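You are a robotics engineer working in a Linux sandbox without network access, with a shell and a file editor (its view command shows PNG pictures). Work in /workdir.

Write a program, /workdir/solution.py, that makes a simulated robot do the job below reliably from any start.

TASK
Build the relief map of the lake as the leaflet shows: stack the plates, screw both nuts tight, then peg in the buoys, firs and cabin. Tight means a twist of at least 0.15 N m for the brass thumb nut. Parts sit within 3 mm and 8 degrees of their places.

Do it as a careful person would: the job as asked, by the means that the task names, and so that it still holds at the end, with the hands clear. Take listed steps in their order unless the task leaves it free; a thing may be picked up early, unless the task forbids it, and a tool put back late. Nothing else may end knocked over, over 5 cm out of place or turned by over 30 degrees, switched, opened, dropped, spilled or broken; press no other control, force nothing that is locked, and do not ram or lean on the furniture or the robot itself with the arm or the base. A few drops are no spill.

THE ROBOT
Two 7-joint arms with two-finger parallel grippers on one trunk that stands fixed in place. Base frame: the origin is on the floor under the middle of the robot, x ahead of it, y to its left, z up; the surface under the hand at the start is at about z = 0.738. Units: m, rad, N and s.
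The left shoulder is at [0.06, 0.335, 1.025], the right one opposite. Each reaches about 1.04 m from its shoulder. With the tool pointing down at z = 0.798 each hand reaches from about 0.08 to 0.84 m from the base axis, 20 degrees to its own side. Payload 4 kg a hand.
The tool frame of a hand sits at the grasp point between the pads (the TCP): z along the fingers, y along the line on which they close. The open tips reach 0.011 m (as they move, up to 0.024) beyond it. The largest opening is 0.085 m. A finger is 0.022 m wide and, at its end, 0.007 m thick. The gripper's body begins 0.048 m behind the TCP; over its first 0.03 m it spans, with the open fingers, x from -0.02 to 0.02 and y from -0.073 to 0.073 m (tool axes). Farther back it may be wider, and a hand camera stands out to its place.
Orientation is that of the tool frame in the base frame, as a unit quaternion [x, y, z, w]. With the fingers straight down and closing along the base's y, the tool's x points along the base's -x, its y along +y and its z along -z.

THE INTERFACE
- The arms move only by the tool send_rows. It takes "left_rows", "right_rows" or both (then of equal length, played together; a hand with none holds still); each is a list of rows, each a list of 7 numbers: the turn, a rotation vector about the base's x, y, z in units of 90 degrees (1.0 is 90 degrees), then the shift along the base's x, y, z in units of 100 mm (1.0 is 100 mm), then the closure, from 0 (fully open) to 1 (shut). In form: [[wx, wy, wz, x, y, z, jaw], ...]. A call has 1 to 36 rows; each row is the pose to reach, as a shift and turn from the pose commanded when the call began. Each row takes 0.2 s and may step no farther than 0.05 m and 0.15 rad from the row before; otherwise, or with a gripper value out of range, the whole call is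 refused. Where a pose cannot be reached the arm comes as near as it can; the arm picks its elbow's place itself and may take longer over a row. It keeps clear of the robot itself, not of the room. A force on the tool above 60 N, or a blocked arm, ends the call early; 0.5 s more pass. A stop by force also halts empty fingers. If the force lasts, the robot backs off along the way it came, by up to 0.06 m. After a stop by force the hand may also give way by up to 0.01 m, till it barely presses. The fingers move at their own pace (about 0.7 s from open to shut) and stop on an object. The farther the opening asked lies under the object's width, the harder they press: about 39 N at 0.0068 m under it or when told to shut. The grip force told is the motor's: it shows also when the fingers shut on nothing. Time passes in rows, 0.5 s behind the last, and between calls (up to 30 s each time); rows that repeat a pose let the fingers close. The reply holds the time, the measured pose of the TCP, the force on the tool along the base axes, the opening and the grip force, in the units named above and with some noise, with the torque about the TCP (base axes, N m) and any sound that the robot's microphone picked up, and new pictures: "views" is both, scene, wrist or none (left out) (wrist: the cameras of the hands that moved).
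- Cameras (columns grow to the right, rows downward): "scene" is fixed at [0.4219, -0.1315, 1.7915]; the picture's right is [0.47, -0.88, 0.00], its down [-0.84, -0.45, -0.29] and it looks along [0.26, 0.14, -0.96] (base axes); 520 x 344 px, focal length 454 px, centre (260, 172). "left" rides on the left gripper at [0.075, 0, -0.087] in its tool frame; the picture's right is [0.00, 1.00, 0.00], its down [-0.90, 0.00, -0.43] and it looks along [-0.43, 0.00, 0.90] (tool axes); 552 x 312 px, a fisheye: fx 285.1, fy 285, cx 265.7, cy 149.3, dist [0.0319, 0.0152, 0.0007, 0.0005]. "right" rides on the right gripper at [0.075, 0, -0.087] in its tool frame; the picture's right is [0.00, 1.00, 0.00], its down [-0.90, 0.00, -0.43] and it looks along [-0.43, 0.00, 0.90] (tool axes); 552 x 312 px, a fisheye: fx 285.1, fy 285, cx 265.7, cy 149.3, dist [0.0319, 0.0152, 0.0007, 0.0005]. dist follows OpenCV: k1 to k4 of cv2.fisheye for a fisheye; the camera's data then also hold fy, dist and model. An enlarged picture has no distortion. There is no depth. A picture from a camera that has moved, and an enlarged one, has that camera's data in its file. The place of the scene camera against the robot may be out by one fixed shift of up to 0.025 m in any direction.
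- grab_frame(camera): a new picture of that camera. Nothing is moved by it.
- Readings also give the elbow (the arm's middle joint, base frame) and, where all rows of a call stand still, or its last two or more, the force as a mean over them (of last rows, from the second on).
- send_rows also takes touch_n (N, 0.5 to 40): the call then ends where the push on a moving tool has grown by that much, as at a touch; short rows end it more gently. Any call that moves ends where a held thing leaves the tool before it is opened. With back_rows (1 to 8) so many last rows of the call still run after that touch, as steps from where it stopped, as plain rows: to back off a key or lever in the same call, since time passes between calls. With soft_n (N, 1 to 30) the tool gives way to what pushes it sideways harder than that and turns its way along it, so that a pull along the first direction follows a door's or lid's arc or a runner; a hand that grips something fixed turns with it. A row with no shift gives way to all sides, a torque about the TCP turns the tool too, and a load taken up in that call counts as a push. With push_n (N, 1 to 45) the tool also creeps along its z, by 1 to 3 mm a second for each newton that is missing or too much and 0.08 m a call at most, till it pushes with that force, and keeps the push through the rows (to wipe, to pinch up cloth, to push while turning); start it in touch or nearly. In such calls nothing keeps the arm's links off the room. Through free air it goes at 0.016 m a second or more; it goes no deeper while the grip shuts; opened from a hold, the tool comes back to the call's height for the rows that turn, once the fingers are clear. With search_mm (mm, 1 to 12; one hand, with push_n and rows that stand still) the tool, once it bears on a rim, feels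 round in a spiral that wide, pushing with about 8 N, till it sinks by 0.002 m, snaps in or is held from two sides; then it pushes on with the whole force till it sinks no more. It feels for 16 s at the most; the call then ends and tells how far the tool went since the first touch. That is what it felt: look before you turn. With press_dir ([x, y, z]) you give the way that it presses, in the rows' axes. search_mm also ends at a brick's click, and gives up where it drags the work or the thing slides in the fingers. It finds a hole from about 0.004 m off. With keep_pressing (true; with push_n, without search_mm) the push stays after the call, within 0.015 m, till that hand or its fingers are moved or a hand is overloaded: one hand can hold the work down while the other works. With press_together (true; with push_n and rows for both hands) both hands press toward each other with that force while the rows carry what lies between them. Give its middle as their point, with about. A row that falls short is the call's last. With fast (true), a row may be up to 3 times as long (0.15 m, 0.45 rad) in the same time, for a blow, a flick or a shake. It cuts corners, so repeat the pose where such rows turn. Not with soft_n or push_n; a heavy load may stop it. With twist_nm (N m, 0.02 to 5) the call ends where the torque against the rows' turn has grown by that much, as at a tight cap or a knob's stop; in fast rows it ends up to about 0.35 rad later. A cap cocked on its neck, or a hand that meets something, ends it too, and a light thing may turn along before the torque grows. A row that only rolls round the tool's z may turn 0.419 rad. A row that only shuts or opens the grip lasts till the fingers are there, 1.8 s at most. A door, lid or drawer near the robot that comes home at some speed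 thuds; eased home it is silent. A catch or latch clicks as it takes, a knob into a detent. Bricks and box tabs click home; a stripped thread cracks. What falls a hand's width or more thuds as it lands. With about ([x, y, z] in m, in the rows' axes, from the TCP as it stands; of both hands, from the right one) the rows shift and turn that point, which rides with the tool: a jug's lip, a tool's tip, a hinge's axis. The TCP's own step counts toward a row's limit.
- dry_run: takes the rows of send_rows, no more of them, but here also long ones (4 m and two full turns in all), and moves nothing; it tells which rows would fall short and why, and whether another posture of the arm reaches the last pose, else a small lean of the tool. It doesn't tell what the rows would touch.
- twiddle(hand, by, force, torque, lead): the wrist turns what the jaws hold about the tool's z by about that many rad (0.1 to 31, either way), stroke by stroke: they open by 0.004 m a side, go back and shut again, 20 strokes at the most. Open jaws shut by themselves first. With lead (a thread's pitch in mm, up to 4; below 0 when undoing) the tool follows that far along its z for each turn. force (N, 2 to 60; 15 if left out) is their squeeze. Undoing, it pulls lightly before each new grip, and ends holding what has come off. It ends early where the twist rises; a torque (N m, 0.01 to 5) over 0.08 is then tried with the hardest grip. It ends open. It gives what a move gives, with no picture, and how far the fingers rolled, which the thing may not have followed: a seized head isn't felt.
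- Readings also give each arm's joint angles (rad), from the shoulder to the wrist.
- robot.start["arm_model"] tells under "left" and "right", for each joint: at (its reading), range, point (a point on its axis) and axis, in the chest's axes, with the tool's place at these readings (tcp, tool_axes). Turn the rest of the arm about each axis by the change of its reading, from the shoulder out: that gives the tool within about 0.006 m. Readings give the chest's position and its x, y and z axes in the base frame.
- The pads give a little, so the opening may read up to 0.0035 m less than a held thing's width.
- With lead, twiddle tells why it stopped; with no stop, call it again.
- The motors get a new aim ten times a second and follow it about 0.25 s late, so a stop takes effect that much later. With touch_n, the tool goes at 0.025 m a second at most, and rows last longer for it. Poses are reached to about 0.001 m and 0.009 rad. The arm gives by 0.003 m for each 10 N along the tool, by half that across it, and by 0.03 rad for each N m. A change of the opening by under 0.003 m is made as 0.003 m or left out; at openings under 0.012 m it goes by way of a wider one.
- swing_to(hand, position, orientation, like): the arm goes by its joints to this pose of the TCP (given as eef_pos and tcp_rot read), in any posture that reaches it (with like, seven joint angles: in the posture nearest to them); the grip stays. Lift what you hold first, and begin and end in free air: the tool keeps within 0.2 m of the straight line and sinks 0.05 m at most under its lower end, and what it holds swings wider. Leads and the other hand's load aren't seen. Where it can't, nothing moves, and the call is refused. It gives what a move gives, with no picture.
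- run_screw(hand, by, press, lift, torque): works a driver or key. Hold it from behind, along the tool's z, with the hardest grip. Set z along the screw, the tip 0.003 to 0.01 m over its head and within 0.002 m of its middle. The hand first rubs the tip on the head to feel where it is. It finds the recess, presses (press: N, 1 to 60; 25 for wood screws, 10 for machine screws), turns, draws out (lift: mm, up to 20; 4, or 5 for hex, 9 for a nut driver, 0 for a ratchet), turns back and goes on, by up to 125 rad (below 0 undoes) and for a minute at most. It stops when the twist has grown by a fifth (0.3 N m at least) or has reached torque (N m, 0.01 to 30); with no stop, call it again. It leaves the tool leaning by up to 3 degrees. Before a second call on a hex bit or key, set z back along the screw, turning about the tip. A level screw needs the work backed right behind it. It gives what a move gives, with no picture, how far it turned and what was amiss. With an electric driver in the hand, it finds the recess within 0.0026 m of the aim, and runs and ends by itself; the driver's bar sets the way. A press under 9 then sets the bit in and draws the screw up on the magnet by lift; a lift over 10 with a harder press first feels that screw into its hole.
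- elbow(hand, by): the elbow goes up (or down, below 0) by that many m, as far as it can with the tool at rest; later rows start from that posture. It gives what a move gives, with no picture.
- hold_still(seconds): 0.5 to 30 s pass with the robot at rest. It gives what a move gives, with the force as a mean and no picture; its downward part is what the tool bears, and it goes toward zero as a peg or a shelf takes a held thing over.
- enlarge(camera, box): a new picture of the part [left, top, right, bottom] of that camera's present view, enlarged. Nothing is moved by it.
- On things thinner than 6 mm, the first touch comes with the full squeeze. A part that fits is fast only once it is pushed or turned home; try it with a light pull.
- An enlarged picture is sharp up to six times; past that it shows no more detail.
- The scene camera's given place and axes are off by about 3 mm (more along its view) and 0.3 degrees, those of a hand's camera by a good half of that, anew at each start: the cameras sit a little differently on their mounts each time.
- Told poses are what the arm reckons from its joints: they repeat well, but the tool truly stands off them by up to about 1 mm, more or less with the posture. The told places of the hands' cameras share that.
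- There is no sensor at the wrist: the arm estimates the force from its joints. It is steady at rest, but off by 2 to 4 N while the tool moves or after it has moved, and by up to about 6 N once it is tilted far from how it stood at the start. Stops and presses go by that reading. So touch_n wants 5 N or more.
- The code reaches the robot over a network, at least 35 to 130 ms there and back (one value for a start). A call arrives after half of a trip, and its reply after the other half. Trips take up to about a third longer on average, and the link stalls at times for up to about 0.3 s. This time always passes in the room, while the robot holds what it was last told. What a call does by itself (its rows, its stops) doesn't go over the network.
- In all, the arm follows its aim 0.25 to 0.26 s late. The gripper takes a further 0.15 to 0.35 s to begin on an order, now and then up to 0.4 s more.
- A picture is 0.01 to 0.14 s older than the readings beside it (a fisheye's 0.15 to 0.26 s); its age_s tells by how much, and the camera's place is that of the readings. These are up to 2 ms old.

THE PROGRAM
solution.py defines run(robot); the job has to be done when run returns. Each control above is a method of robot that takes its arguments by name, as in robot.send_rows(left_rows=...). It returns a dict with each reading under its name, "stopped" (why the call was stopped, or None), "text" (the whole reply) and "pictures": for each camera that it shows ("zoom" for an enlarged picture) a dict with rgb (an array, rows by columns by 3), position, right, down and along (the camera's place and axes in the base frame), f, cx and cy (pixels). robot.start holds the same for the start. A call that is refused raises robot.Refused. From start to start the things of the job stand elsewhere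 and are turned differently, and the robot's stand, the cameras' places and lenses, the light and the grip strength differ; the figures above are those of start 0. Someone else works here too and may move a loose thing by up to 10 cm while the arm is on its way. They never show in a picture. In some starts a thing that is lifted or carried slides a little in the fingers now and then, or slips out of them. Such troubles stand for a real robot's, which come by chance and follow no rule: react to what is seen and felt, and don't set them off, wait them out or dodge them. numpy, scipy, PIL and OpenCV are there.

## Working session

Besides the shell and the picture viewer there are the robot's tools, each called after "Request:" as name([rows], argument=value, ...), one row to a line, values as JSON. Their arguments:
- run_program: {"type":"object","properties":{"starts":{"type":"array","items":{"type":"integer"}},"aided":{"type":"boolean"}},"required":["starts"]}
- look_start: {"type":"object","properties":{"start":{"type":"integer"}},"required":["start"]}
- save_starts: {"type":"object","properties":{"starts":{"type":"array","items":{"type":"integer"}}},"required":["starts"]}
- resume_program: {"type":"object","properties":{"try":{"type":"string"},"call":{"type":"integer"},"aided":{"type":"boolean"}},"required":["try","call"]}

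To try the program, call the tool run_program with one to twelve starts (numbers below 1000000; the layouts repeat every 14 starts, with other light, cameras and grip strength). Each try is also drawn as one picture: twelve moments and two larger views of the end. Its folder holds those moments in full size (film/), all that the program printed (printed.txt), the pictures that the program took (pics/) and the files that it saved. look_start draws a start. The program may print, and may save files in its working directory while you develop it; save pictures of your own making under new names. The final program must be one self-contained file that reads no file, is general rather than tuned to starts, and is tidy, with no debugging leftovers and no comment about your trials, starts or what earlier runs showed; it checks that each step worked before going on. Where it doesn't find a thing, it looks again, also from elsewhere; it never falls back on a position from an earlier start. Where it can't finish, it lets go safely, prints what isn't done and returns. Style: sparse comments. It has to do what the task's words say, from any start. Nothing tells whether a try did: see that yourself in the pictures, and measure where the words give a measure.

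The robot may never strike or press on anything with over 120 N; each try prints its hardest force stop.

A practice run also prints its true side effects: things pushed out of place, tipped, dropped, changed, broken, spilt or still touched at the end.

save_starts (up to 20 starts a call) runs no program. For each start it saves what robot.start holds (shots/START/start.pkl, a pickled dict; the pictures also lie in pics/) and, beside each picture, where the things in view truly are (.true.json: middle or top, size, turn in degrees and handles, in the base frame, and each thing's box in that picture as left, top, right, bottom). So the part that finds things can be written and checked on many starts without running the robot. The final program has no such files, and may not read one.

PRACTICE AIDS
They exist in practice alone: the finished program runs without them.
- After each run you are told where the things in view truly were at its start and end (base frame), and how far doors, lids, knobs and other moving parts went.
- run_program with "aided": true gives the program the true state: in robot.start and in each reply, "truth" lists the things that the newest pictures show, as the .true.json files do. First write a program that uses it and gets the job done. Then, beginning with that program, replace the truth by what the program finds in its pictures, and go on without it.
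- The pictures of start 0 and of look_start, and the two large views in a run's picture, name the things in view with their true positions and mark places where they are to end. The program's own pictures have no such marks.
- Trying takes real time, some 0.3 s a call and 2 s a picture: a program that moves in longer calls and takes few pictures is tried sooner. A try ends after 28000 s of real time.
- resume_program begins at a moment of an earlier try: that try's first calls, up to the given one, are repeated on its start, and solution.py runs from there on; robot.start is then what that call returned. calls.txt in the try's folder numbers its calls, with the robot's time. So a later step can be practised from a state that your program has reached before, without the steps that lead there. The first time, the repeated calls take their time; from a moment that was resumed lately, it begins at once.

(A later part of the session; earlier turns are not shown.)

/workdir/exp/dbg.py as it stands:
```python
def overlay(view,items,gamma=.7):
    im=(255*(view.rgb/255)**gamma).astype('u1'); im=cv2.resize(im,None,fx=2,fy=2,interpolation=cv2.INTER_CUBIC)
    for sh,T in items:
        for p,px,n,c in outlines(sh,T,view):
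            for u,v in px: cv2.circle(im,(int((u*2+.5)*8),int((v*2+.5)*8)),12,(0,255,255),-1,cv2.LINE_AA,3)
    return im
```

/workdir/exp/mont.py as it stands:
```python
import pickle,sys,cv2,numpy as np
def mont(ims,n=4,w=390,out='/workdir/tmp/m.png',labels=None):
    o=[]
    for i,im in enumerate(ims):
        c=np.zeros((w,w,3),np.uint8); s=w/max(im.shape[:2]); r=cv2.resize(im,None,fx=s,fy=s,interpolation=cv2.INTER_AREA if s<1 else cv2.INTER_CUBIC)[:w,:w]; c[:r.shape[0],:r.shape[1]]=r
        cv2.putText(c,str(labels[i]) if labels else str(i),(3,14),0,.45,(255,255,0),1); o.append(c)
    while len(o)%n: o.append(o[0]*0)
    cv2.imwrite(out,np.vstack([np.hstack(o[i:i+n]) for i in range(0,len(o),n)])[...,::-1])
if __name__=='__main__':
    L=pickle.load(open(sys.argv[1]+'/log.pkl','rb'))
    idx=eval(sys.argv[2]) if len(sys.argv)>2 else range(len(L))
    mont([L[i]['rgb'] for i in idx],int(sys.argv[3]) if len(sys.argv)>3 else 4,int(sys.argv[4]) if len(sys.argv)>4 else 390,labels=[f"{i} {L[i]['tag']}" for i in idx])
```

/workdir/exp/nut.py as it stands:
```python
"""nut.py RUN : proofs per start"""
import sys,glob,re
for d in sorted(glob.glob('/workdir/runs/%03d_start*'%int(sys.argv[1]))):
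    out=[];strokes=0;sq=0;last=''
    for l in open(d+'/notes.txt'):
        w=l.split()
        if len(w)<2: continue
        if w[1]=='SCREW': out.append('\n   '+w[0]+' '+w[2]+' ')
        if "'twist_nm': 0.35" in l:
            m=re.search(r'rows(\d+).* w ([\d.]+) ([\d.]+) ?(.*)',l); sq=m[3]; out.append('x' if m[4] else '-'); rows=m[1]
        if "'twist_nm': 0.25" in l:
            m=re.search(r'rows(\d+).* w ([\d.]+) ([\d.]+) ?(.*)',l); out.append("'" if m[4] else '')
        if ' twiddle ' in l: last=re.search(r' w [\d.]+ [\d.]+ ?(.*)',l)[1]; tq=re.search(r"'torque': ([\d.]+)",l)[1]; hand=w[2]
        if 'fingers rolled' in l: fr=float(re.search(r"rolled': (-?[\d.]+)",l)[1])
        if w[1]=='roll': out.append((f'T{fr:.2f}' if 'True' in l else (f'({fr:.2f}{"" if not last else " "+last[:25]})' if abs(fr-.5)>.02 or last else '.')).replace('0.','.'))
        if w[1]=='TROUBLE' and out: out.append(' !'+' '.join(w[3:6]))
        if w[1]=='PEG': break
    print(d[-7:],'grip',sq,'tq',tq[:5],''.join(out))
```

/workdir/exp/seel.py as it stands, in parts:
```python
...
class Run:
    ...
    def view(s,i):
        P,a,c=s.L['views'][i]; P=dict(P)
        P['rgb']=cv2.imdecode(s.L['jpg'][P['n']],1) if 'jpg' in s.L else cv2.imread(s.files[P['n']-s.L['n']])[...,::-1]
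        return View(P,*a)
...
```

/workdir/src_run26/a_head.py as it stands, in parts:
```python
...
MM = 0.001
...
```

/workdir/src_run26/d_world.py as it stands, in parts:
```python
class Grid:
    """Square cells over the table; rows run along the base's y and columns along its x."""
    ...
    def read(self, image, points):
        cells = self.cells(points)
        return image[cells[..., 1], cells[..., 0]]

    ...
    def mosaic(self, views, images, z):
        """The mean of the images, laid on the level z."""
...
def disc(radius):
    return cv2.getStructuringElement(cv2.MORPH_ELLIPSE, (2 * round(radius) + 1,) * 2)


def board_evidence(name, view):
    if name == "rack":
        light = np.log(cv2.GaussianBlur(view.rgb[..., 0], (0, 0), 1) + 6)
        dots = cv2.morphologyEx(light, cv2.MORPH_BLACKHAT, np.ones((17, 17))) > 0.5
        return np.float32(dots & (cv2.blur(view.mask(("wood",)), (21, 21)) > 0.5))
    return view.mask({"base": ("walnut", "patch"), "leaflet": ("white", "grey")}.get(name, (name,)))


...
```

```bash
cd /workdir
cat src/d_world.py
```

```text
class Grid:
    """Square cells over the table; rows run along the base's y and columns along its x."""

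    corner = np.array([0.0, -0.9])

    def __init__(self, cell):
        self.cell = cell
        self.shape = (round(1.8 / cell), round(1.3 / cell))

    def points(self, z):
        rows, columns = np.indices(self.shape, np.float32) * self.cell
        return np.dstack([columns + self.corner[0], rows + self.corner[1], np.full(self.shape, z)])

    def cells(self, points):
        return np.int32(np.clip((points[..., :2] - self.corner) / self.cell + 0.5, 0, np.array(self.shape[::-1]) - 1))

    def read(self, image, points):
        cells = self.cells(points)
        return image[cells[..., 1], cells[..., 0]]

    def cover(self, image, solid):
        """Raises the cells under a convex solid to its top."""
        cells = self.cells(solid)
        low, high = cells.min(0), cells.max(0) + 1
        patch = image[low[1]:high[1], low[0]:high[0]]
        inside = cv2.fillConvexPoly(np.zeros(patch.shape, np.uint8), cv2.convexHull(cells - low), 1) > 0
        patch[inside] = np.maximum(patch[inside], solid[:, 2].max())

    def mosaic(self, views, images, z):
        """The mean of the images, laid on the level z."""
        points = self.points(z)
        total, count = np.zeros((2, *self.shape), np.float32)
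        for view, image in zip(views, images):
            pixels, seen = np.float32(view.project(points)), np.float32(1 - view.hidden)
            total += cv2.remap(cv2.blur(image * seen, (3, 3)), pixels, None, cv2.INTER_LINEAR)
            count += cv2.remap(seen, pixels, None, cv2.INTER_LINEAR)
        return total / np.maximum(count, 1)


def disc(radius):
    return cv2.getStructuringElement(cv2.MORPH_ELLIPSE, (2 * round(radius) + 1,) * 2)


def board_evidence(name, view):
    if name == "rack":
        light = np.log(cv2.GaussianBlur(view.rgb[..., 0], (0, 0), 1) + 6)
        dots = cv2.morphologyEx(light, cv2.MORPH_BLACKHAT, np.ones((17, 17))) > 0.5
        return np.float32(dots & (cv2.blur(view.mask(("wood",)), (21, 21)) > 0.5))
    return view.mask({"base": ("walnut", "patch"), "leaflet": ("white", "grey")}.get(name, (name,)))


def board_template(name):
    """Where the evidence for a board should and should not be, in mm about the middle of the picture."""
    half = 240 if name == "leaflet" else 140
    image = np.zeros((2 * half + 1, 2 * half + 1), np.float32)
    if name == "rack":
        areas = [(circle(12) * 3.5 + hole, 1) for hole in RACK_HOLES + [RACK_SLOT]]
    elif name == "leaflet":
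        areas = [(rectangle(230, 20), -1), (rectangle(210, 10) + [0, 10], 1)]
    else:
        areas = [(rectangle(112, 82), -2), (rectangle(100, 70), 1)] + ([(SHORES[name], -1)] if name in PLATES else [])
    for polygon, value in areas:
        cv2.fillPoly(image, [np.int32(polygon + half)], value)
    return cv2.GaussianBlur(image, (0, 0), 1.5) / np.sum(image > 0)


class Thing:
    def __init__(self, kind, T):
        self.kind, self.pose = kind, T
        self.score = 0.0

    @property
    def centre(self):
        return apply(self.pose, SHAPES[self.kind].centre)

    @property
    def upright(self):
        return tilt_of(self.pose) < 10 * DEG

    @property
    def bulk(self):
        return [apply(self.pose, points) for points in BULK[self.kind]]

    def painted(self, colour):
        return [apply(self.pose, points) for points, colours in SHAPES[self.kind].solids if colours == colour]


def bulk_of(things):
    return [solid for thing in things for solid in thing.bulk]


def colour_of(kind):
    return SHAPES[kind].solids[0][1]


def resting(kind, R, xy, level):
    """The pose of a thing turned by R that rests on the level with its middle over xy."""
    lowest = (np.vstack(BULK[kind]) @ R[2]).min()
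    return pose(np.r_[xy[:2] - (R @ SHAPES[kind].centre)[:2], level - lowest], R)


def centred(part, pixel, view):
    """Moves a part, at its height, until the middle of its coloured area lies on the pixel."""
    corner = np.int32(pixel - 0.04 * view.scale(part.centre))
    drawn = cv2.moments(view.draw(part.painted(colour_of(part.kind)), corner, 2 * np.int32(pixel - corner)))
    middle = corner + np.array([drawn["m10"], drawn["m01"]]) / max(drawn["m00"], 1)
    part.pose[:3, 3] += view.on_plane(pixel, part.centre[2]) - view.on_plane(middle, part.centre[2])
    return part


def overlap(part, views, masks):
    """Intersection over union between a part's expected picture and the pixels of its colour near it."""
    common = either = 0.0
    for view, mask in zip(views, masks):
        pixel, scale = view.project(part.centre), view.scale(part.centre)
        if view.shows(pixel):
            low, high = np.int32(np.clip(pixel + np.c_[[-0.026, 0.026]] * scale, 0, view.size))
            window = np.s_[low[1]:high[1], low[0]:high[0]]
            drawn, walls = (view.draw(part.painted(colour), low, high - low) & (1 - view.hidden[window])
                            for colour in (colour_of(part.kind), DARK))
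            if walls.any():
                dark = np.uint8(view.mask(DARK + ("red",))[window])
                either += np.count_nonzero(walls > dark) / scale ** 2 / 2
                drawn &= 1 - (dark > mask[window]) * cv2.dilate(walls, disc(0.002 * scale))
            seen = mask[window] & cv2.dilate(drawn, np.ones((int(0.008 * scale) | 1,) * 2, np.uint8))
            common += np.count_nonzero(drawn & seen) / scale ** 2
            either += np.count_nonzero(drawn | seen) / scale ** 2
    return common / max(either, 1e-9)


class World:
    """Where things are believed to be."""

    grid = Grid(1 * MM)

    def __init__(self, table):
        self.table = table
        self.boards = {}
        self.stack = ["base"]
        self.loose = []
        self.fitted = {}
        self.tabletop = None

    @property
    def parts(self):
        return self.loose + list(self.fitted.values())

    @property
    def top(self):
        return self.boards[self.stack[-1]]

    @property
    def next_seat(self):
        return self.boards["base"].pose @ pose(sum(THICKNESS[name] for name in self.stack) * UP)

    def search_board(self, name, views, level):
        """Finds a board anywhere in the views; gives its pose and how well it fits."""
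        grid = Grid(2 * MM if name == "rack" else 4 * MM)
        evidence = grid.mosaic(views, [board_evidence(name, view) for view in views], level + THICKNESS.get(name, 0))
        template, shrink = board_template(name), MM / grid.cell
        half = len(template) // 2
        side = 2 * round(half * shrink) + 1
        guesses = []
        for degrees in range(-130, -50, 2) if name == "leaflet" else range(0, 360 if name in PLATES else 180, 3):
            warp = cv2.getRotationMatrix2D((half, half), -degrees, shrink)
            warp[:, 2] += side // 2 - half
            scores = cv2.filter2D(evidence, -1, cv2.warpAffine(template, warp, (side, side)))
            _, score, _, cell = cv2.minMaxLoc(scores)
            guesses.append((score, cell, degrees))
        _, cell, degrees = max(guesses)
        place = np.r_[grid.corner + np.array(cell) * grid.cell, level]
        near = [view for view in views if view.shows(view.project(place), -120)]
        lift, tilt = (0.02, 10 * DEG) if name in PLATES else (0.001, 0.1 * DEG)
        spread = [0.02, 0.02, lift, tilt, tilt, 10 * DEG]
        fits = [fit(SHAPES[name], pose(place, rot(z=(degrees + flip) * DEG)), near,
                    4 * MM if name == "rack" else 12 * MM, spread) for flip in ((0,) if name == "leaflet" else (0, 180))]
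        return max(fits, key=lambda result: result[1])

    def find_board(self, name, views):
        """Looks for a board where it was, then anywhere; tells whether it was found."""
        fits, level = [], self.table
        if name in self.boards:
            lift, tilt = (3 * MM, DEG) if name not in self.stack else (0.3 * MM, 0.1 * DEG)
            fits.append(self.fit_board(self.boards[name], views, 5 * MM, [3 * MM, 3 * MM, lift, tilt, tilt, DEG]))
        if name in self.stack:
            level += 2 * MM + sum(THICKNESS[lower] for lower in self.stack[:-1])
        for raised in (0, 0.02, 0.045) if name in PLATES and name not in self.stack else (0,):
            if all(quality < 0.7 for _, quality in fits):
                fits.append(self.search_board(name, views, level + raised))
        T, quality = max(fits, key=lambda result: result[1])
        found = quality > (0.15 if name in ("leaflet", "rack") else 0.4)
        if found:
            self.set_board(name, T)
        return found

    def set_board(self, name, T):
        """Notes a new pose; what is stacked with the board or pegged into it goes along."""
        board = self.boards.setdefault(name, Thing(name, T))
        change = (levelled(T) if name in self.stack or name == "rack" else T) @ inverse(board.pose)
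        stack = [self.boards[other] for other in self.stack if other in self.boards] + list(self.fitted.values())
        for thing in stack if name in self.stack else [board]:
            thing.pose = change @ thing.pose

    def add_to_stack(self, plate):
        plate.pose = levelled(plate.pose)
        plate.pose[2, 3] = self.next_seat[2, 3]
        self.stack.append(plate.kind)

    def fit_board(self, board, views, reach, spread, load=()):
        """Fits the edges of a board that nothing above it hides."""
        higher = self.stack[self.stack.index(board.kind) + 1:] if board.kind in self.stack else []
        shape, covers = SHAPES[board.kind], bulk_of(self.parts + [self.boards[name] for name in higher])
        if board.kind == "base" and higher:
            shape, covers = SHAPES["posts"], bulk_of(self.parts)
        views = [view.behind(covers + [apply(view.tool, solid) for solid in load]) for view in views]
        return fit(shape, board.pose, views, reach, spread)

    def refine_board(self, board, views, load=()):
        stacked = board.kind in self.stack
        top = self.top if stacked else board
        tilt = 0.1 * DEG if stacked or board.kind == "rack" else 3 * DEG
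        T, quality = self.fit_board(top, views, (4 if top.kind == "rack" else 6) * MM, [3 * MM] * 3 + [tilt, tilt, 2 * DEG], load)
        if quality < 0.58:
            raise Trouble(f"the {top.kind} board is not where it was")
        self.set_board(top.kind, T)
        if board is not top:
            board.pose, _ = self.fit_board(board, views, 2 * MM, [MM, MM, 0.02 * MM, 1e-4, 1e-4, 0.3 * DEG], load)

    def refine_part(self, part, views):
        found = [other for other in self.detect(colour_of(part.kind), views)
                 if other.kind == part.kind and np.linalg.norm(other.centre - part.centre) < 0.02]
        if not found:
            raise Trouble(f"the {part.kind} part is not where it was")
        seen = min(found, key=lambda other: np.linalg.norm(other.centre - part.centre))
        tilt = (0.05 if seen.upright else 3) * DEG
        part.pose, _ = fit(SHAPES[part.kind], seen.pose, views, 2.5 * MM, [3 * MM] * 3 + [tilt, tilt, 3 * DEG])

    def refine_seated(self, part, views):
        def in_front(view):
            reach = np.linalg.norm(part.centre - view.eye)
            return bulk_of(other for other in self.parts if np.linalg.norm(other.centre - view.eye) < reach)

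        tilt = (0.5 if part.kind == "nut" else 3) * DEG
        T, quality = fit(SHAPES[part.kind], part.pose, [view.behind(in_front(view)) for view in views], 3 * MM,
                         [2 * MM] * 3 + [tilt, tilt, 5 * DEG])
        part.pose = T
        return quality > 0.4

    def rings(self, kind):
        """The rings, printed round the holes, that share a buoy's colour."""
        return [apply(self.boards[plate].pose, at_height(circle(12) * 5.3 + hole, 8) * MM)
                for part, plate, hole in PLACES if part == kind and kind in BUOYS and plate in self.boards]

    def fix(self, place, part):
        self.loose.remove(part)
        self.fitted[place] = part

    def levels(self, point, radius=0.0):
        """The heights on which something could stand at the point and round it."""
        points = point + at_height(np.r_[[[0, 0]], circle(8) * radius], 0)
        heights = np.full(len(points), self.table)
        for name, board in self.boards.items():
            if name == "leaflet":
                continue
            local = apply(inverse(board.pose), points)[:, :2] / MM
            on = np.all(abs(local) < HALF_SIZE[name], 1)
            top = np.full(len(points), apply(board.pose, np.r_[local[0] * MM, THICKNESS[name]])[2])
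            holes = [place for _, plate, place in PLACES if plate == name]
            for hole in RACK_HOLES + [RACK_SLOT] if name == "rack" else holes + POSTS:
                top[0] -= PIN * (np.linalg.norm(local[0] - hole) < 2 + radius / MM)
            if name in PLATES:
                on &= [cv2.pointPolygonTest(np.float32(SHORES[name]), tuple(xy), False) < 0 for xy in local]
            heights = np.where(on, np.maximum(heights, top), heights)
        return heights

    def at_rest(self, kinds, pixel, view, mask):
        """Parts that could stand or lie where a view shows a spot of their colour."""
        top = self.levels(view.on_plane(pixel, self.table + 0.035), 0.02).max()
        heights = [self.levels(view.on_plane(pixel, z + 0.015), 0.008) for z in (self.table, top)]
        for kind in kinds:
            for level, (about_x, about_y) in itertools.product(np.unique(np.round(heights, 3)), RESTS[kind]):
                turns = range(0, 360, 15) if about_x or about_y else range(0, 180, 15) if kind == "cabin" else [0]
                parts = []
                for degrees in turns:
                    R = rot(z=degrees * DEG) @ rot(about_x * DEG, about_y * DEG)
                    part = centred(Thing(kind, resting(kind, R, view.on_plane(pixel, level + 0.012), level)), pixel, view)
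                    if abs(self.levels(part.centre, 0.004) - level).min() > 0.002:
                        break
                    parts.append(part)
                yield from sorted(parts, key=lambda part: -overlap(part, [view], [mask]))[:2]

    def askew(self, kinds, pixel, view, views, masks):
        """Parts at any tilt, at the depth on which the views agree."""
        points = np.array([view.on_plane(pixel, self.table + z) for z in np.arange(0.006, 0.075, 0.002)])
        votes = sum(cv2.remap(cv2.GaussianBlur(np.float32(mask), (0, 0), 0.006 * other.scale(points[0])),
                              np.float32(other.project(points))[None], None, cv2.INTER_LINEAR)
                    for other, mask in zip(views, masks))
        for kind, tilt, degrees in itertools.product(kinds, range(20, 180, 20), range(0, 360, 20)):
            for spin in range(0, 180, 30) if kind == "cabin" else [0]:
                part = Thing(kind, pose(R=rot(z=degrees * DEG) @ rot(y=tilt * DEG) @ rot(z=spin * DEG)))
                part.pose[:3, 3] = points[np.argmax(votes)] - part.painted(colour_of(kind))[0].mean(0)
                yield centred(part, pixel, view)

    def explain(self, kinds, pixel, view, views, masks):
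        """The part that best explains a spot of colour in one view, or None."""
        def fitted(parts, spread, doubt):
            for part in sorted(parts, key=lambda part: -overlap(part, views, masks) - 0.1 * part.upright)[:4]:
                part.pose, _ = fit(SHAPES[part.kind], part.pose, views, 2.5 * MM, spread)
                part.score = overlap(part, views, masks) - doubt * (not part.upright)
                yield part

        parts = list(fitted(self.at_rest(kinds, pixel, view, masks[views.index(view)]),
                            [2 * MM, 2 * MM, 0.5 * MM, 0.1 * DEG, 0.1 * DEG, 8 * DEG], 0.05))
        if all(part.score < 0.75 for part in parts) and np.ptp([other.eye for other in views], axis=0).max() > 0.03:
            parts += fitted(self.askew(kinds, pixel, view, views, masks), np.repeat([3 * MM, 12 * DEG], 3), 0.12)
        return max(parts, key=lambda part: part.score, default=None)

    def detect(self, colour, views):
        """All loose parts of a colour that the views show."""
        kinds = [kind for kind in COUNTS if colour_of(kind) == colour]
        known = [solid for part in self.fitted.values() for solid in part.painted(colour)]
        if "leaflet" in self.boards:
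            known.append(apply(self.boards["leaflet"].pose, SHAPES["leaflet"].points))
        scales = [view.scale(view.on_plane(view.size / 2, self.table)) for view in views]
        masks = [np.uint8(view.mask(colour)) & (1 - view.hidden) & (1 - cv2.dilate(view.draw(known), disc(0.003 * scale)))
                 for view, scale in zip(views, scales)]
        unexplained = [mask.copy() for mask in masks]
        parts = []
        for _ in range(24):
            spots = []
            for index, (view, scale) in enumerate(zip(views, scales)):
                solid = cv2.morphologyEx(unexplained[index], cv2.MORPH_OPEN, disc(0.002 * scale))
                count, labels, stats, middles = cv2.connectedComponentsWithStats(solid)
                for label in range(1, count):
                    area = stats[label, cv2.CC_STAT_AREA] / (scale * MM) ** 2
                    if 40 < area < 1500 and self.grid.read(self.tabletop, view.on_plane(middles[label], self.table + 0.02)):
                        whole = view.shows(middles[label] + circle(8) * 0.012 * scale).all()
                        spots.append((area + 1500 * whole, index, middles[label], labels == label))
            if not spots:
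                break
            _, index, pixel, spot = max(spots, key=lambda item: item[0])
            place = views[index].on_plane(pixel, self.table + 0.02)
            near = [i for i, view in enumerate(views) if i == index or view.shows(view.project(place), 15)]
            part = self.explain(kinds, pixel, views[index], [views[i] for i in near], [masks[i] for i in near])
            if part and part.score > 0.45 and all(np.linalg.norm(part.centre - other.centre) > 0.01 for other in parts):
                parts.append(part)
                for view, scale, mask in zip(views, scales, unexplained):
                    mask &= 1 - cv2.dilate(view.draw(part.bulk), disc(0.002 * scale))
            else:
                unexplained[index][spot] = 0
        return sorted(parts, key=lambda part: -part.score)

    def map_table(self, views):
        wood = Grid(4 * MM).mosaic(views, [view.mask(("wood",)) for view in views], self.table)
        bare = np.uint8((cv2.resize(wood, self.grid.shape[::-1]) > 0.5) | (self.heights() > self.table + MM))
        _, areas = cv2.connectedComponents(cv2.morphologyEx(bare, cv2.MORPH_CLOSE, np.ones((55, 55), np.uint8)))
        largest = areas == np.bincount(areas[areas > 0], minlength=2).argmax()
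        self.tabletop = cv2.erode(np.uint8(largest), np.ones((51, 51), np.uint8))

    def missing(self, kind):
        return COUNTS[kind] - sum(part.kind == kind for part in self.parts)

    def update(self, views):
        """Finds everything anew; gives the names of what was not found."""
        self.loose = []
        lost = [name for name in PLATES if name not in self.stack and not self.find_board(name, views)]
        plates = [self.boards[name] for name in PLATES if name not in self.stack + lost]
        if plates and "base" not in self.boards:
            self.table = np.median([plate.pose[2, 3] for plate in plates])
        covering = [plate for plate in plates if "base" in self.boards and apart(plate.pose, self.next_seat)[0] < 0.09]
        for plate in covering:
            if close_to(plate.pose, self.next_seat, 4 * MM, 2.5 * DEG):
                self.add_to_stack(plate)
        lost += [name for name in self.stack[-1:] * (not covering) + ["rack", "leaflet"] if not self.find_board(name, views)]
        self.map_table(views)
        for place, part in list(self.fitted.items()):
            near = [view for view in views if view.shows(view.project(part.centre))]
            if place in PLACES and near and overlap(part, near, [np.uint8(view.mask(colour_of(part.kind))) for view in near]) < 0.3:
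                del self.fitted[place]
        for colour in dict.fromkeys(colour_of(kind) for kind in COUNTS if self.missing(kind)):
            for part in self.detect(colour, views):
                if self.missing(part.kind):
                    self.loose.append(part)
        return lost + [kind for kind in COUNTS if self.missing(kind)]

    def heights(self, without=()):
        """The height of whatever is uppermost, cell by cell."""
        image = np.full(self.grid.shape, self.table, np.float32)
        for solid in bulk_of(thing for thing in self.parts + list(self.boards.values()) if thing not in without):
            self.grid.cover(image, solid)
        return image
```

```bash
cd /workdir && sed -n 95,232p src/c_vision.py; cat exp/seel.py exp/sv.py; echo; for d in runs/02[156]_start*; do echo -n "${d#runs/0} "; grep -E "fit [0-9]+ (fit_board|search_board) rack" $d/notes.txt | awk '{q=$0; sub(/.* q/,"",q); sub(/ .*/,"",q); n=gsub(/,/,","); if(q<0.7||$5=="search_board")printf "%s%s ", ($5=="search_board"?"s":n>8?"S":""), substr(q,2)}'; echo; done
```

```text
        inside = np.all((pixels > border) & (pixels < self.size - 1 - border), -1)
        column, row = np.moveaxis(np.clip(pixels + 0.5, 0, self.size - 1).astype(int), -1, 0)
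        return inside & (self.hidden[row, column] == 0)

    @cached_property
    def labels(self):
        tone = tone_of(sharpened(cv2.GaussianBlur(self.rgb, (0, 0), 0.9))) - self.balance.astype(np.float32)
        costs = [np.square((tone - np.float32(mean)) / np.float32(spread)).sum(-1) + 2 * np.log(spread).sum()
                 for _, mean, spread in COLOURS]
        labels = np.uint8(np.argmin(costs, 0))
        wood, green, yellow, brass, knurl = map(COLOUR_NAMES.index, ("wood", "green", "yellow", "brass", "knurl"))
        # Highlights on brass lose their colour, and those on yellow paint look like brass.
        count, glares = cv2.connectedComponents(np.uint8((tone[..., 2] > 5.1) & np.isin(labels, (wood, green))))
        rims = np.int32(cv2.dilate(np.float32(glares), np.ones((5, 5))))[glares == 0]
        votes = np.bincount(rims, np.isin(labels, (yellow, brass, knurl))[glares == 0] - 0.4, count)
        labels[(glares > 0) & (votes[glares] > 0)] = brass
        labels[(labels == brass) & (cv2.blur(np.float32(labels == yellow), (13, 13)) > 0.2)] = yellow
        return labels

    def mask(self, colours):
        return cv2.LUT(self.labels, np.resize(np.float32([name in colours for name in COLOUR_NAMES]), 256))

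    def find_edges(self, pixels, normals, colours, span):
        """Offsets along the outward normals at which a region of these colours ends; nan for none."""
        steps = np.arange(-round(span) - 6, round(span) + 6.1, 0.5)
        line = pixels[:, None] + steps[None, :, None] * normals[:, None]
        across = normals[:, None, ::-1] * [1, -1]
        grids = [np.float32(line + side * across) for side in (-1.2, 0, 1.2)]

        def sample(image):
            return sum(cv2.remap(image, grid, None, cv2.INTER_LINEAR, borderMode=cv2.BORDER_REPLICATE)
                       for grid in grids) / 3

        slope = gaussian_filter1d(sample(self.rgb), 1.6, axis=1, order=1)
        if colours[0] in PLATES:
            # Wood, cut edges and shadows differ only along this direction.
            wood = np.array([0.741, 0.571, 0.353])
            slope = slope - 0.9 * (slope @ wood)[..., None] * wood
        slope = np.linalg.norm(slope, axis=2)
        inside = outside = uniform_filter1d(sample(self.mask(colours)), 7, axis=1)
        if colours[0] in PEGS + ("brass",):
            # A round part loses its colour towards its rim.
            inside = np.maximum(inside, 0.8 * maximum_filter1d(inside, 2 * int(self.f * 0.014) + 1, axis=1,
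                                                               origin=int(self.f * 0.014)))
            dark = uniform_filter1d(sample(self.mask(DARK + ("knurl",))), 7, axis=1)
            inside, outside = np.maximum(inside, 0.6 * dark), outside * (1 - 0.6 * dark)
        ending = inside[:, 6:-18] - outside[:, 18:-6]
        nearness = 1 - 0.5 * (steps[12:-12] / steps[-13]) ** 2
        rows = np.arange(len(pixels))
        best = np.argmax(slope[:, 12:-12] * ending * nearness, 1)
        found = ending[rows, best] > 0.3
        best = best + 12
        for _ in range(3):
            best = best + np.argmax([slope[rows, best + k] for k in (-1, 0, 1)], 0) - 1
        before, peak, after = (slope[rows, best + k] for k in (-1, 0, 1))
        fraction = np.clip((after - before) / (4 * peak - 2 * before - 2 * after + 1e-6), -1, 1)
        return np.where(found & (peak > 0.8), steps[best] + 0.5 * fraction, np.nan)


def along_outline(view, corners, spacing):
    """Points on a closed polygon, spaced evenly in the picture, with their pixels and outward normals."""
    pixels = view.project(corners)
    sides = np.roll(pixels, -1, 0) - pixels
    lengths = np.linalg.norm(sides, axis=1) + 1e-9
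    sense = np.sign(np.sum(pixels[:, 0] * sides[:, 1] - pixels[:, 1] * sides[:, 0]))
    near = np.all(abs(pixels + sides / 2 - view.size / 2) < (view.size + abs(sides)) / 2, 1)
    ends = np.r_[0, np.cumsum(np.minimum(lengths, 1000) * near + 1e-9)]
    count = max(int(ends[-1] / spacing), 12)
    place = np.interp((np.arange(count) + 0.5) * ends[-1] / count, ends, np.arange(len(ends)))
    side, part = place.astype(int), (place % 1)[:, None]
    points = corners[side] * (1 - part) + np.roll(corners, -1, 0)[side] * part
    return points, view.project(points), sense * sides[side, ::-1] * [1, -1] / lengths[side, None]


def outlines(shape, T, view):
    """The visible edges of a shape at pose T, as (points, pixels, normals, colours)."""
    hulls = []
    for solid, _ in shape.solids:
        points = apply(T, solid)
        hulls.append(points[cv2.convexHull(np.float32(view.project(points)), returnPoints=False)[:, 0]])
    flat = [np.float32(view.project(hull)) for hull in hulls]
    spacing = np.clip(view.scale(T[:3, 3]) * shape.radius / 15, 2.5, 9)
    for index, (hull, (_, colours)) in enumerate(zip(hulls, shape.solids)):
        points, pixels, normals = along_outline(view, hull, spacing)
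        keep = view.shows(pixels) & (apply(inverse(T), points)[:, 2] > shape.mirrors_below)
        for other, (_, other_colours) in enumerate(shape.solids):
            if other < index or (other > index and other_colours == colours):
                keep &= [cv2.pointPolygonTest(flat[other], tuple(pixel), False) < 0 for pixel in pixels + normals]
        if keep.any():
            yield points[keep], pixels[keep], normals[keep], colours
    for corners, colours, sign in shape.lines:
        points, pixels, normals = along_outline(view, apply(T, corners), spacing)
        keep = view.shows(pixels)
        if keep.any():
            yield points[keep], pixels[keep], sign * normals[keep], colours


def fit(shape, guess, views, reach, spread, axes=np.eye(3)):
    """Moves a shape onto its edges in the views; gives the pose and the share of its edges that agree.

    The edges are sought within reach; spread is how far shift and turn, along the axes, may be off.
    """
    T = guess
    stiffness = np.kron(np.eye(2), axes.T) / np.asarray(spread)[:, None]
    for shrink in (1, 0.6, 0.3, 0.12, 0.05):
        matches, total = [], 0
        for view in views:
            scale = view.scale(apply(T, shape.centre))
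            span = max(reach * shrink * scale, 2.5)
            noise = max(span / 6, (0.08 if len(views) == 1 else 0.2) * MM * scale)
            for points, pixels, normals, colours in outlines(shape, T, view):
                offsets = view.find_edges(pixels, normals, colours, span)
                ok = ~np.isnan(offsets)
                total += len(ok)
                aims = np.sum(pixels * normals, 1) + offsets
                matches.append((view, apply(inverse(T), points[ok]), normals[ok], aims[ok], noise))
        if sum(len(match[1]) for match in matches) < 8:
            return guess, 0.0
        for _ in range(5):
            centre = apply(T, shape.centre)
            slopes, errors = [], []
            for view, local, normals, aims, noise in matches:
                points = apply(T, local)
                seen = (points - view.eye) @ view.axes
                pull = np.c_[normals, -np.sum(normals * seen[:, :2], 1) / seen[:, 2]] @ view.axes.T
                pull *= view.f / seen[:, 2:] / noise
                slopes.append(np.c_[pull, np.cross(points - centre, pull)])
                errors.append((aims - np.sum(view.project(points) * normals, 1)) / noise)
            slopes, errors = np.vstack(slopes), np.concatenate(errors)
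            # Neighbouring edge points err together, so many of them count as few.
            weighted = slopes.T / (1 + errors ** 2 / 2) ** 2 / np.sqrt(len(errors))
            drift = np.r_[centre - apply(guess, shape.centre), rotvec(T[:3, :3] @ guess[:3, :3].T)]
            spring = stiffness.T @ stiffness
            step = np.linalg.solve(weighted @ slopes + spring, weighted @ errors - spring @ drift)
            T = shifted(turned(T, rot(*step[3:]), centre), step[:3])
    return T, np.sum(abs(errors) < 3) / total


import pickle,time,sys,glob,os; sys.path.insert(0,"/workdir/exp")
for n in sorted(os.listdir('/workdir/src')): exec(compile(open(f'/workdir/src/{n}').read(),f'src/{n}','exec'))
exec(open('/workdir/exp/dbg.py').read())
from mont import mont
np.set_printoptions(suppress=True,linewidth=200)
pal={'wood':(200,170,120),'purple':(120,0,200),'blue':(0,80,255),'teal':(0,220,220),'green':(100,220,60),'fir':(0,90,0),'red':(255,0,0),'white':(255,255,255),'yellow':(255,255,0),'brass':(255,160,0),'knurl':(255,0,255),'walnut':(110,60,40),'brown':(60,30,0),'patch':(0,0,90),'grey':(110,110,110)}
PAL=np.array([pal.get(c[0],(0,0,0)) for c in COLOURS],'u1')
def mm(v): return np.round(np.array(v)/MM,1).tolist()
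def dpose(A,B): return f"d{mm(A[:3,3]-B[:3,3])} r{np.round(rotvec(A[:3,:3]@B[:3,:3].T)/DEG,1).tolist()}"
class Run:
    def __init__(s,r):
        s.dir=r if os.path.isdir(r) else glob.glob('/workdir/runs/%03d_start%s'%(int(r.split('/')[0]),r.split('/')[1]))[0]
        s.L=pickle.load(open(s.dir+'/log.pkl','rb')); s.files=sorted(glob.glob(s.dir+'/pics/*_zoom.png'),key=lambda f:int(os.path.basename(f).split('_')[0]))
    def view(s,i):
        P,a,c=s.L['views'][i]; P=dict(P)
        P['rgb']=cv2.imdecode(s.L['jpg'][P['n']],1) if 'jpg' in s.L else cv2.imread(s.files[P['n']-s.L['n']])[...,::-1]
        return View(P,*a)
    def refit(s,i):
        name,g,T,vs,a,k=s.L['fits'][i]; return fit(SHAPES[name],g,[s.view(v) for v in vs],*a,**k)
def labim(v): return (PAL[v.labels]*(1-.6*v.hidden[...,None])).astype('u1')
import zlib
def fake_job(blob=None):
    job=Job.__new__(Job); job.world=World(.738); job.random=np.random.default_rng(0); job.tight=set(); job.setbacks=Counter(); job.wound=Counter(); job.arms=[]
    for side,sg in (('left',1),('right',-1)):
        a=Arm.__new__(Arm); a.side=side; a.sign=sg; a.shoulder=np.array([.06,.335*sg,1.025]); a.load=None; job.arms.append(a)
    if blob:
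        S=pickle.loads(zlib.decompress(blob)); w=job.world; vars(w).update(S['w'])
        w.boards={k:Thing(k,T) for k,T in S['boards'].items()}; w.loose=[Thing(*p) for p in S['loose']]; w.fitted={k:Thing(*p) for k,p in S['fitted'].items()}; job.tight=S['tight']
    return job
_d=open('/workdir/exp/dev.py').read(); exec(_d[_d.index('def desc'):_d.index('def trace')])
"""sv.py RUN/START ... : redo first survey offline (first 12 views), compare with truth"""
exec(open('/workdir/exp/seel.py').read())
sys.path.insert(0,'/workdir/tmp'); from truth import truth
for a in sys.argv[1:]:
    r=Run(a); c,_=r.L['states'][1]
    pad={i for f in r.L['fits'] if f[0]=='pads' for i in f[3]}
    ids=[i for i,v in enumerate(r.L['views']) if v[2]<=c and i not in pad and i+1 not in pad][:int(os.environ.get('N',12))]
    w=World(.738); t=time.process_time(); lost=w.update([r.view(i) for i in ids])
    T=[t_ for t_ in truth(int(a.split('/')[1])%14) if 'plate' not in t_['name']]
    err=[min(np.linalg.norm(p.centre[:2]-t_['centre'][:2]) for t_ in T if p.kind in t_['name'])/MM for p in w.loose]
    print(a,len(ids),f'{time.process_time()-t:.0f}s',__import__('resource').getrusage(0).ru_maxrss//1024,'MB',lost,' '.join(f"{p.kind[0]}{'' if p.upright else 'L'}{p.score:.2f}/{e:.0f}" for p,e in zip(w.loose,err)))

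21_start42 s.80 s.00 S.65 s.45 s.65 S.64 s.45 s.65 S.62 s.43 s.62 S.62 s.44 s.63 S.66 s.45 s.66 S.64 s.45 s.65 
21_start43 s.72 s.88 
21_start44 s.66 s.86 S.55 s.50 s.55 S.53 s.48 s.54 S.54 s.48 s.54 S.53 s.48 s.53 S.47 s.42 s.48 S.53 s.47 s.54 S.54 s.49 s.55 S.53 s.48 s.54 S.55 s.50 s.57 S.52 s.48 s.55 S.53 s.50 s.55 S.57 s.48 s.54 
21_start45 s.79 s.99 
21_start46 s.82 s.00 S.56 s.41 s.56 S.57 s.36 s.53 S.56 s.41 s.57 S.58 s.41 s.56 S.58 s.40 s.58 S.57 s.38 s.48 
21_start47 s.53 s.76 S.51 s.00 s.00 S.52 s.32 s.38 S.51 s.82 s.82 S.00 s.00 s.00 S.67 s.35 s.46 S.00 s.00 s.00 
21_start48 s.73 s.00 
21_start49 s.84 s.00 
21_start50 s.45 s.54 S.35 s.29 s.38 S.37 s.29 s.35 S.34 s.25 s.34 S.36 s.27 s.37 S.37 s.27 s.37 S.36 s.28 s.36 S.36 s.27 s.34 
21_start52 s.78 s.00 
25_start43 s.69 s.82 .00 S.03 s.59 s.72 
25_start44 s.63 s.84 S.03 s.56 s.70 
25_start48 s.72 s.94 S.00 s.76 s.89 
25_start52 s.77 s.98 S.00 s.79 s.00 S.00 s.78 s.97 
25_start53 s.53 s.64 .00 S.00 s.47 s.58 S.03 s.41 s.51 
25_start58 s.62 s.76 S.10 s.60 s.74 
26_start51 s.82 s.00 
26_start54 s.81 s.97 
26_start55 s.78 s.00 
26_start56 s.74 s.91 S.58 s.40 s.58 
26_start57 s.73 s.88 
26_start59 s.79 s.99 S.64 s.58 s.62 S.62 s.58 s.62 
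26_start60 s.81 s.92 
26_start61 s.63 s.83 S.51 s.00 s.00 S.53 s.82 s.89 S.63 s.45 s.59 S.00 s.63 s.77 
26_start62 s.81 s.00 
26_start63 s.83 s.00 S.68 s.50 s.66 S.67 s.47 s.64 
```

```bash
cd /workdir && sed -i 's/a.load=None; job.arms.append(a)/a.load=None; a.whim=0; job.arms.append(a)/' exp/seel.py && cat > tmp/a.py <<'E'
exec(open('/workdir/exp/seel.py').read())
r=Run('26/61'); V=[r.view(i) for i in range(205,217)]
g=Grid(2*MM); ev=g.mosaic(V,[board_evidence('rack',v) for v in V],.7468+.014)
col=np.dstack([g.mosaic(V,[v.rgb[...,c] for v in V],.7468+.014) for c in range(3)])
col=np.clip(col*1.3,0,255).astype('u1'); e=col.copy(); e[cv2.dilate(ev,disc(1))>.3]=(255,0,255)
cv2.imwrite('tmp/m.png',np.hstack([col[130:770,30:530],e[130:770,30:530]])[::-1,:,::-1])
E
python3 tmp/a.py
```

```text
(no output)
```

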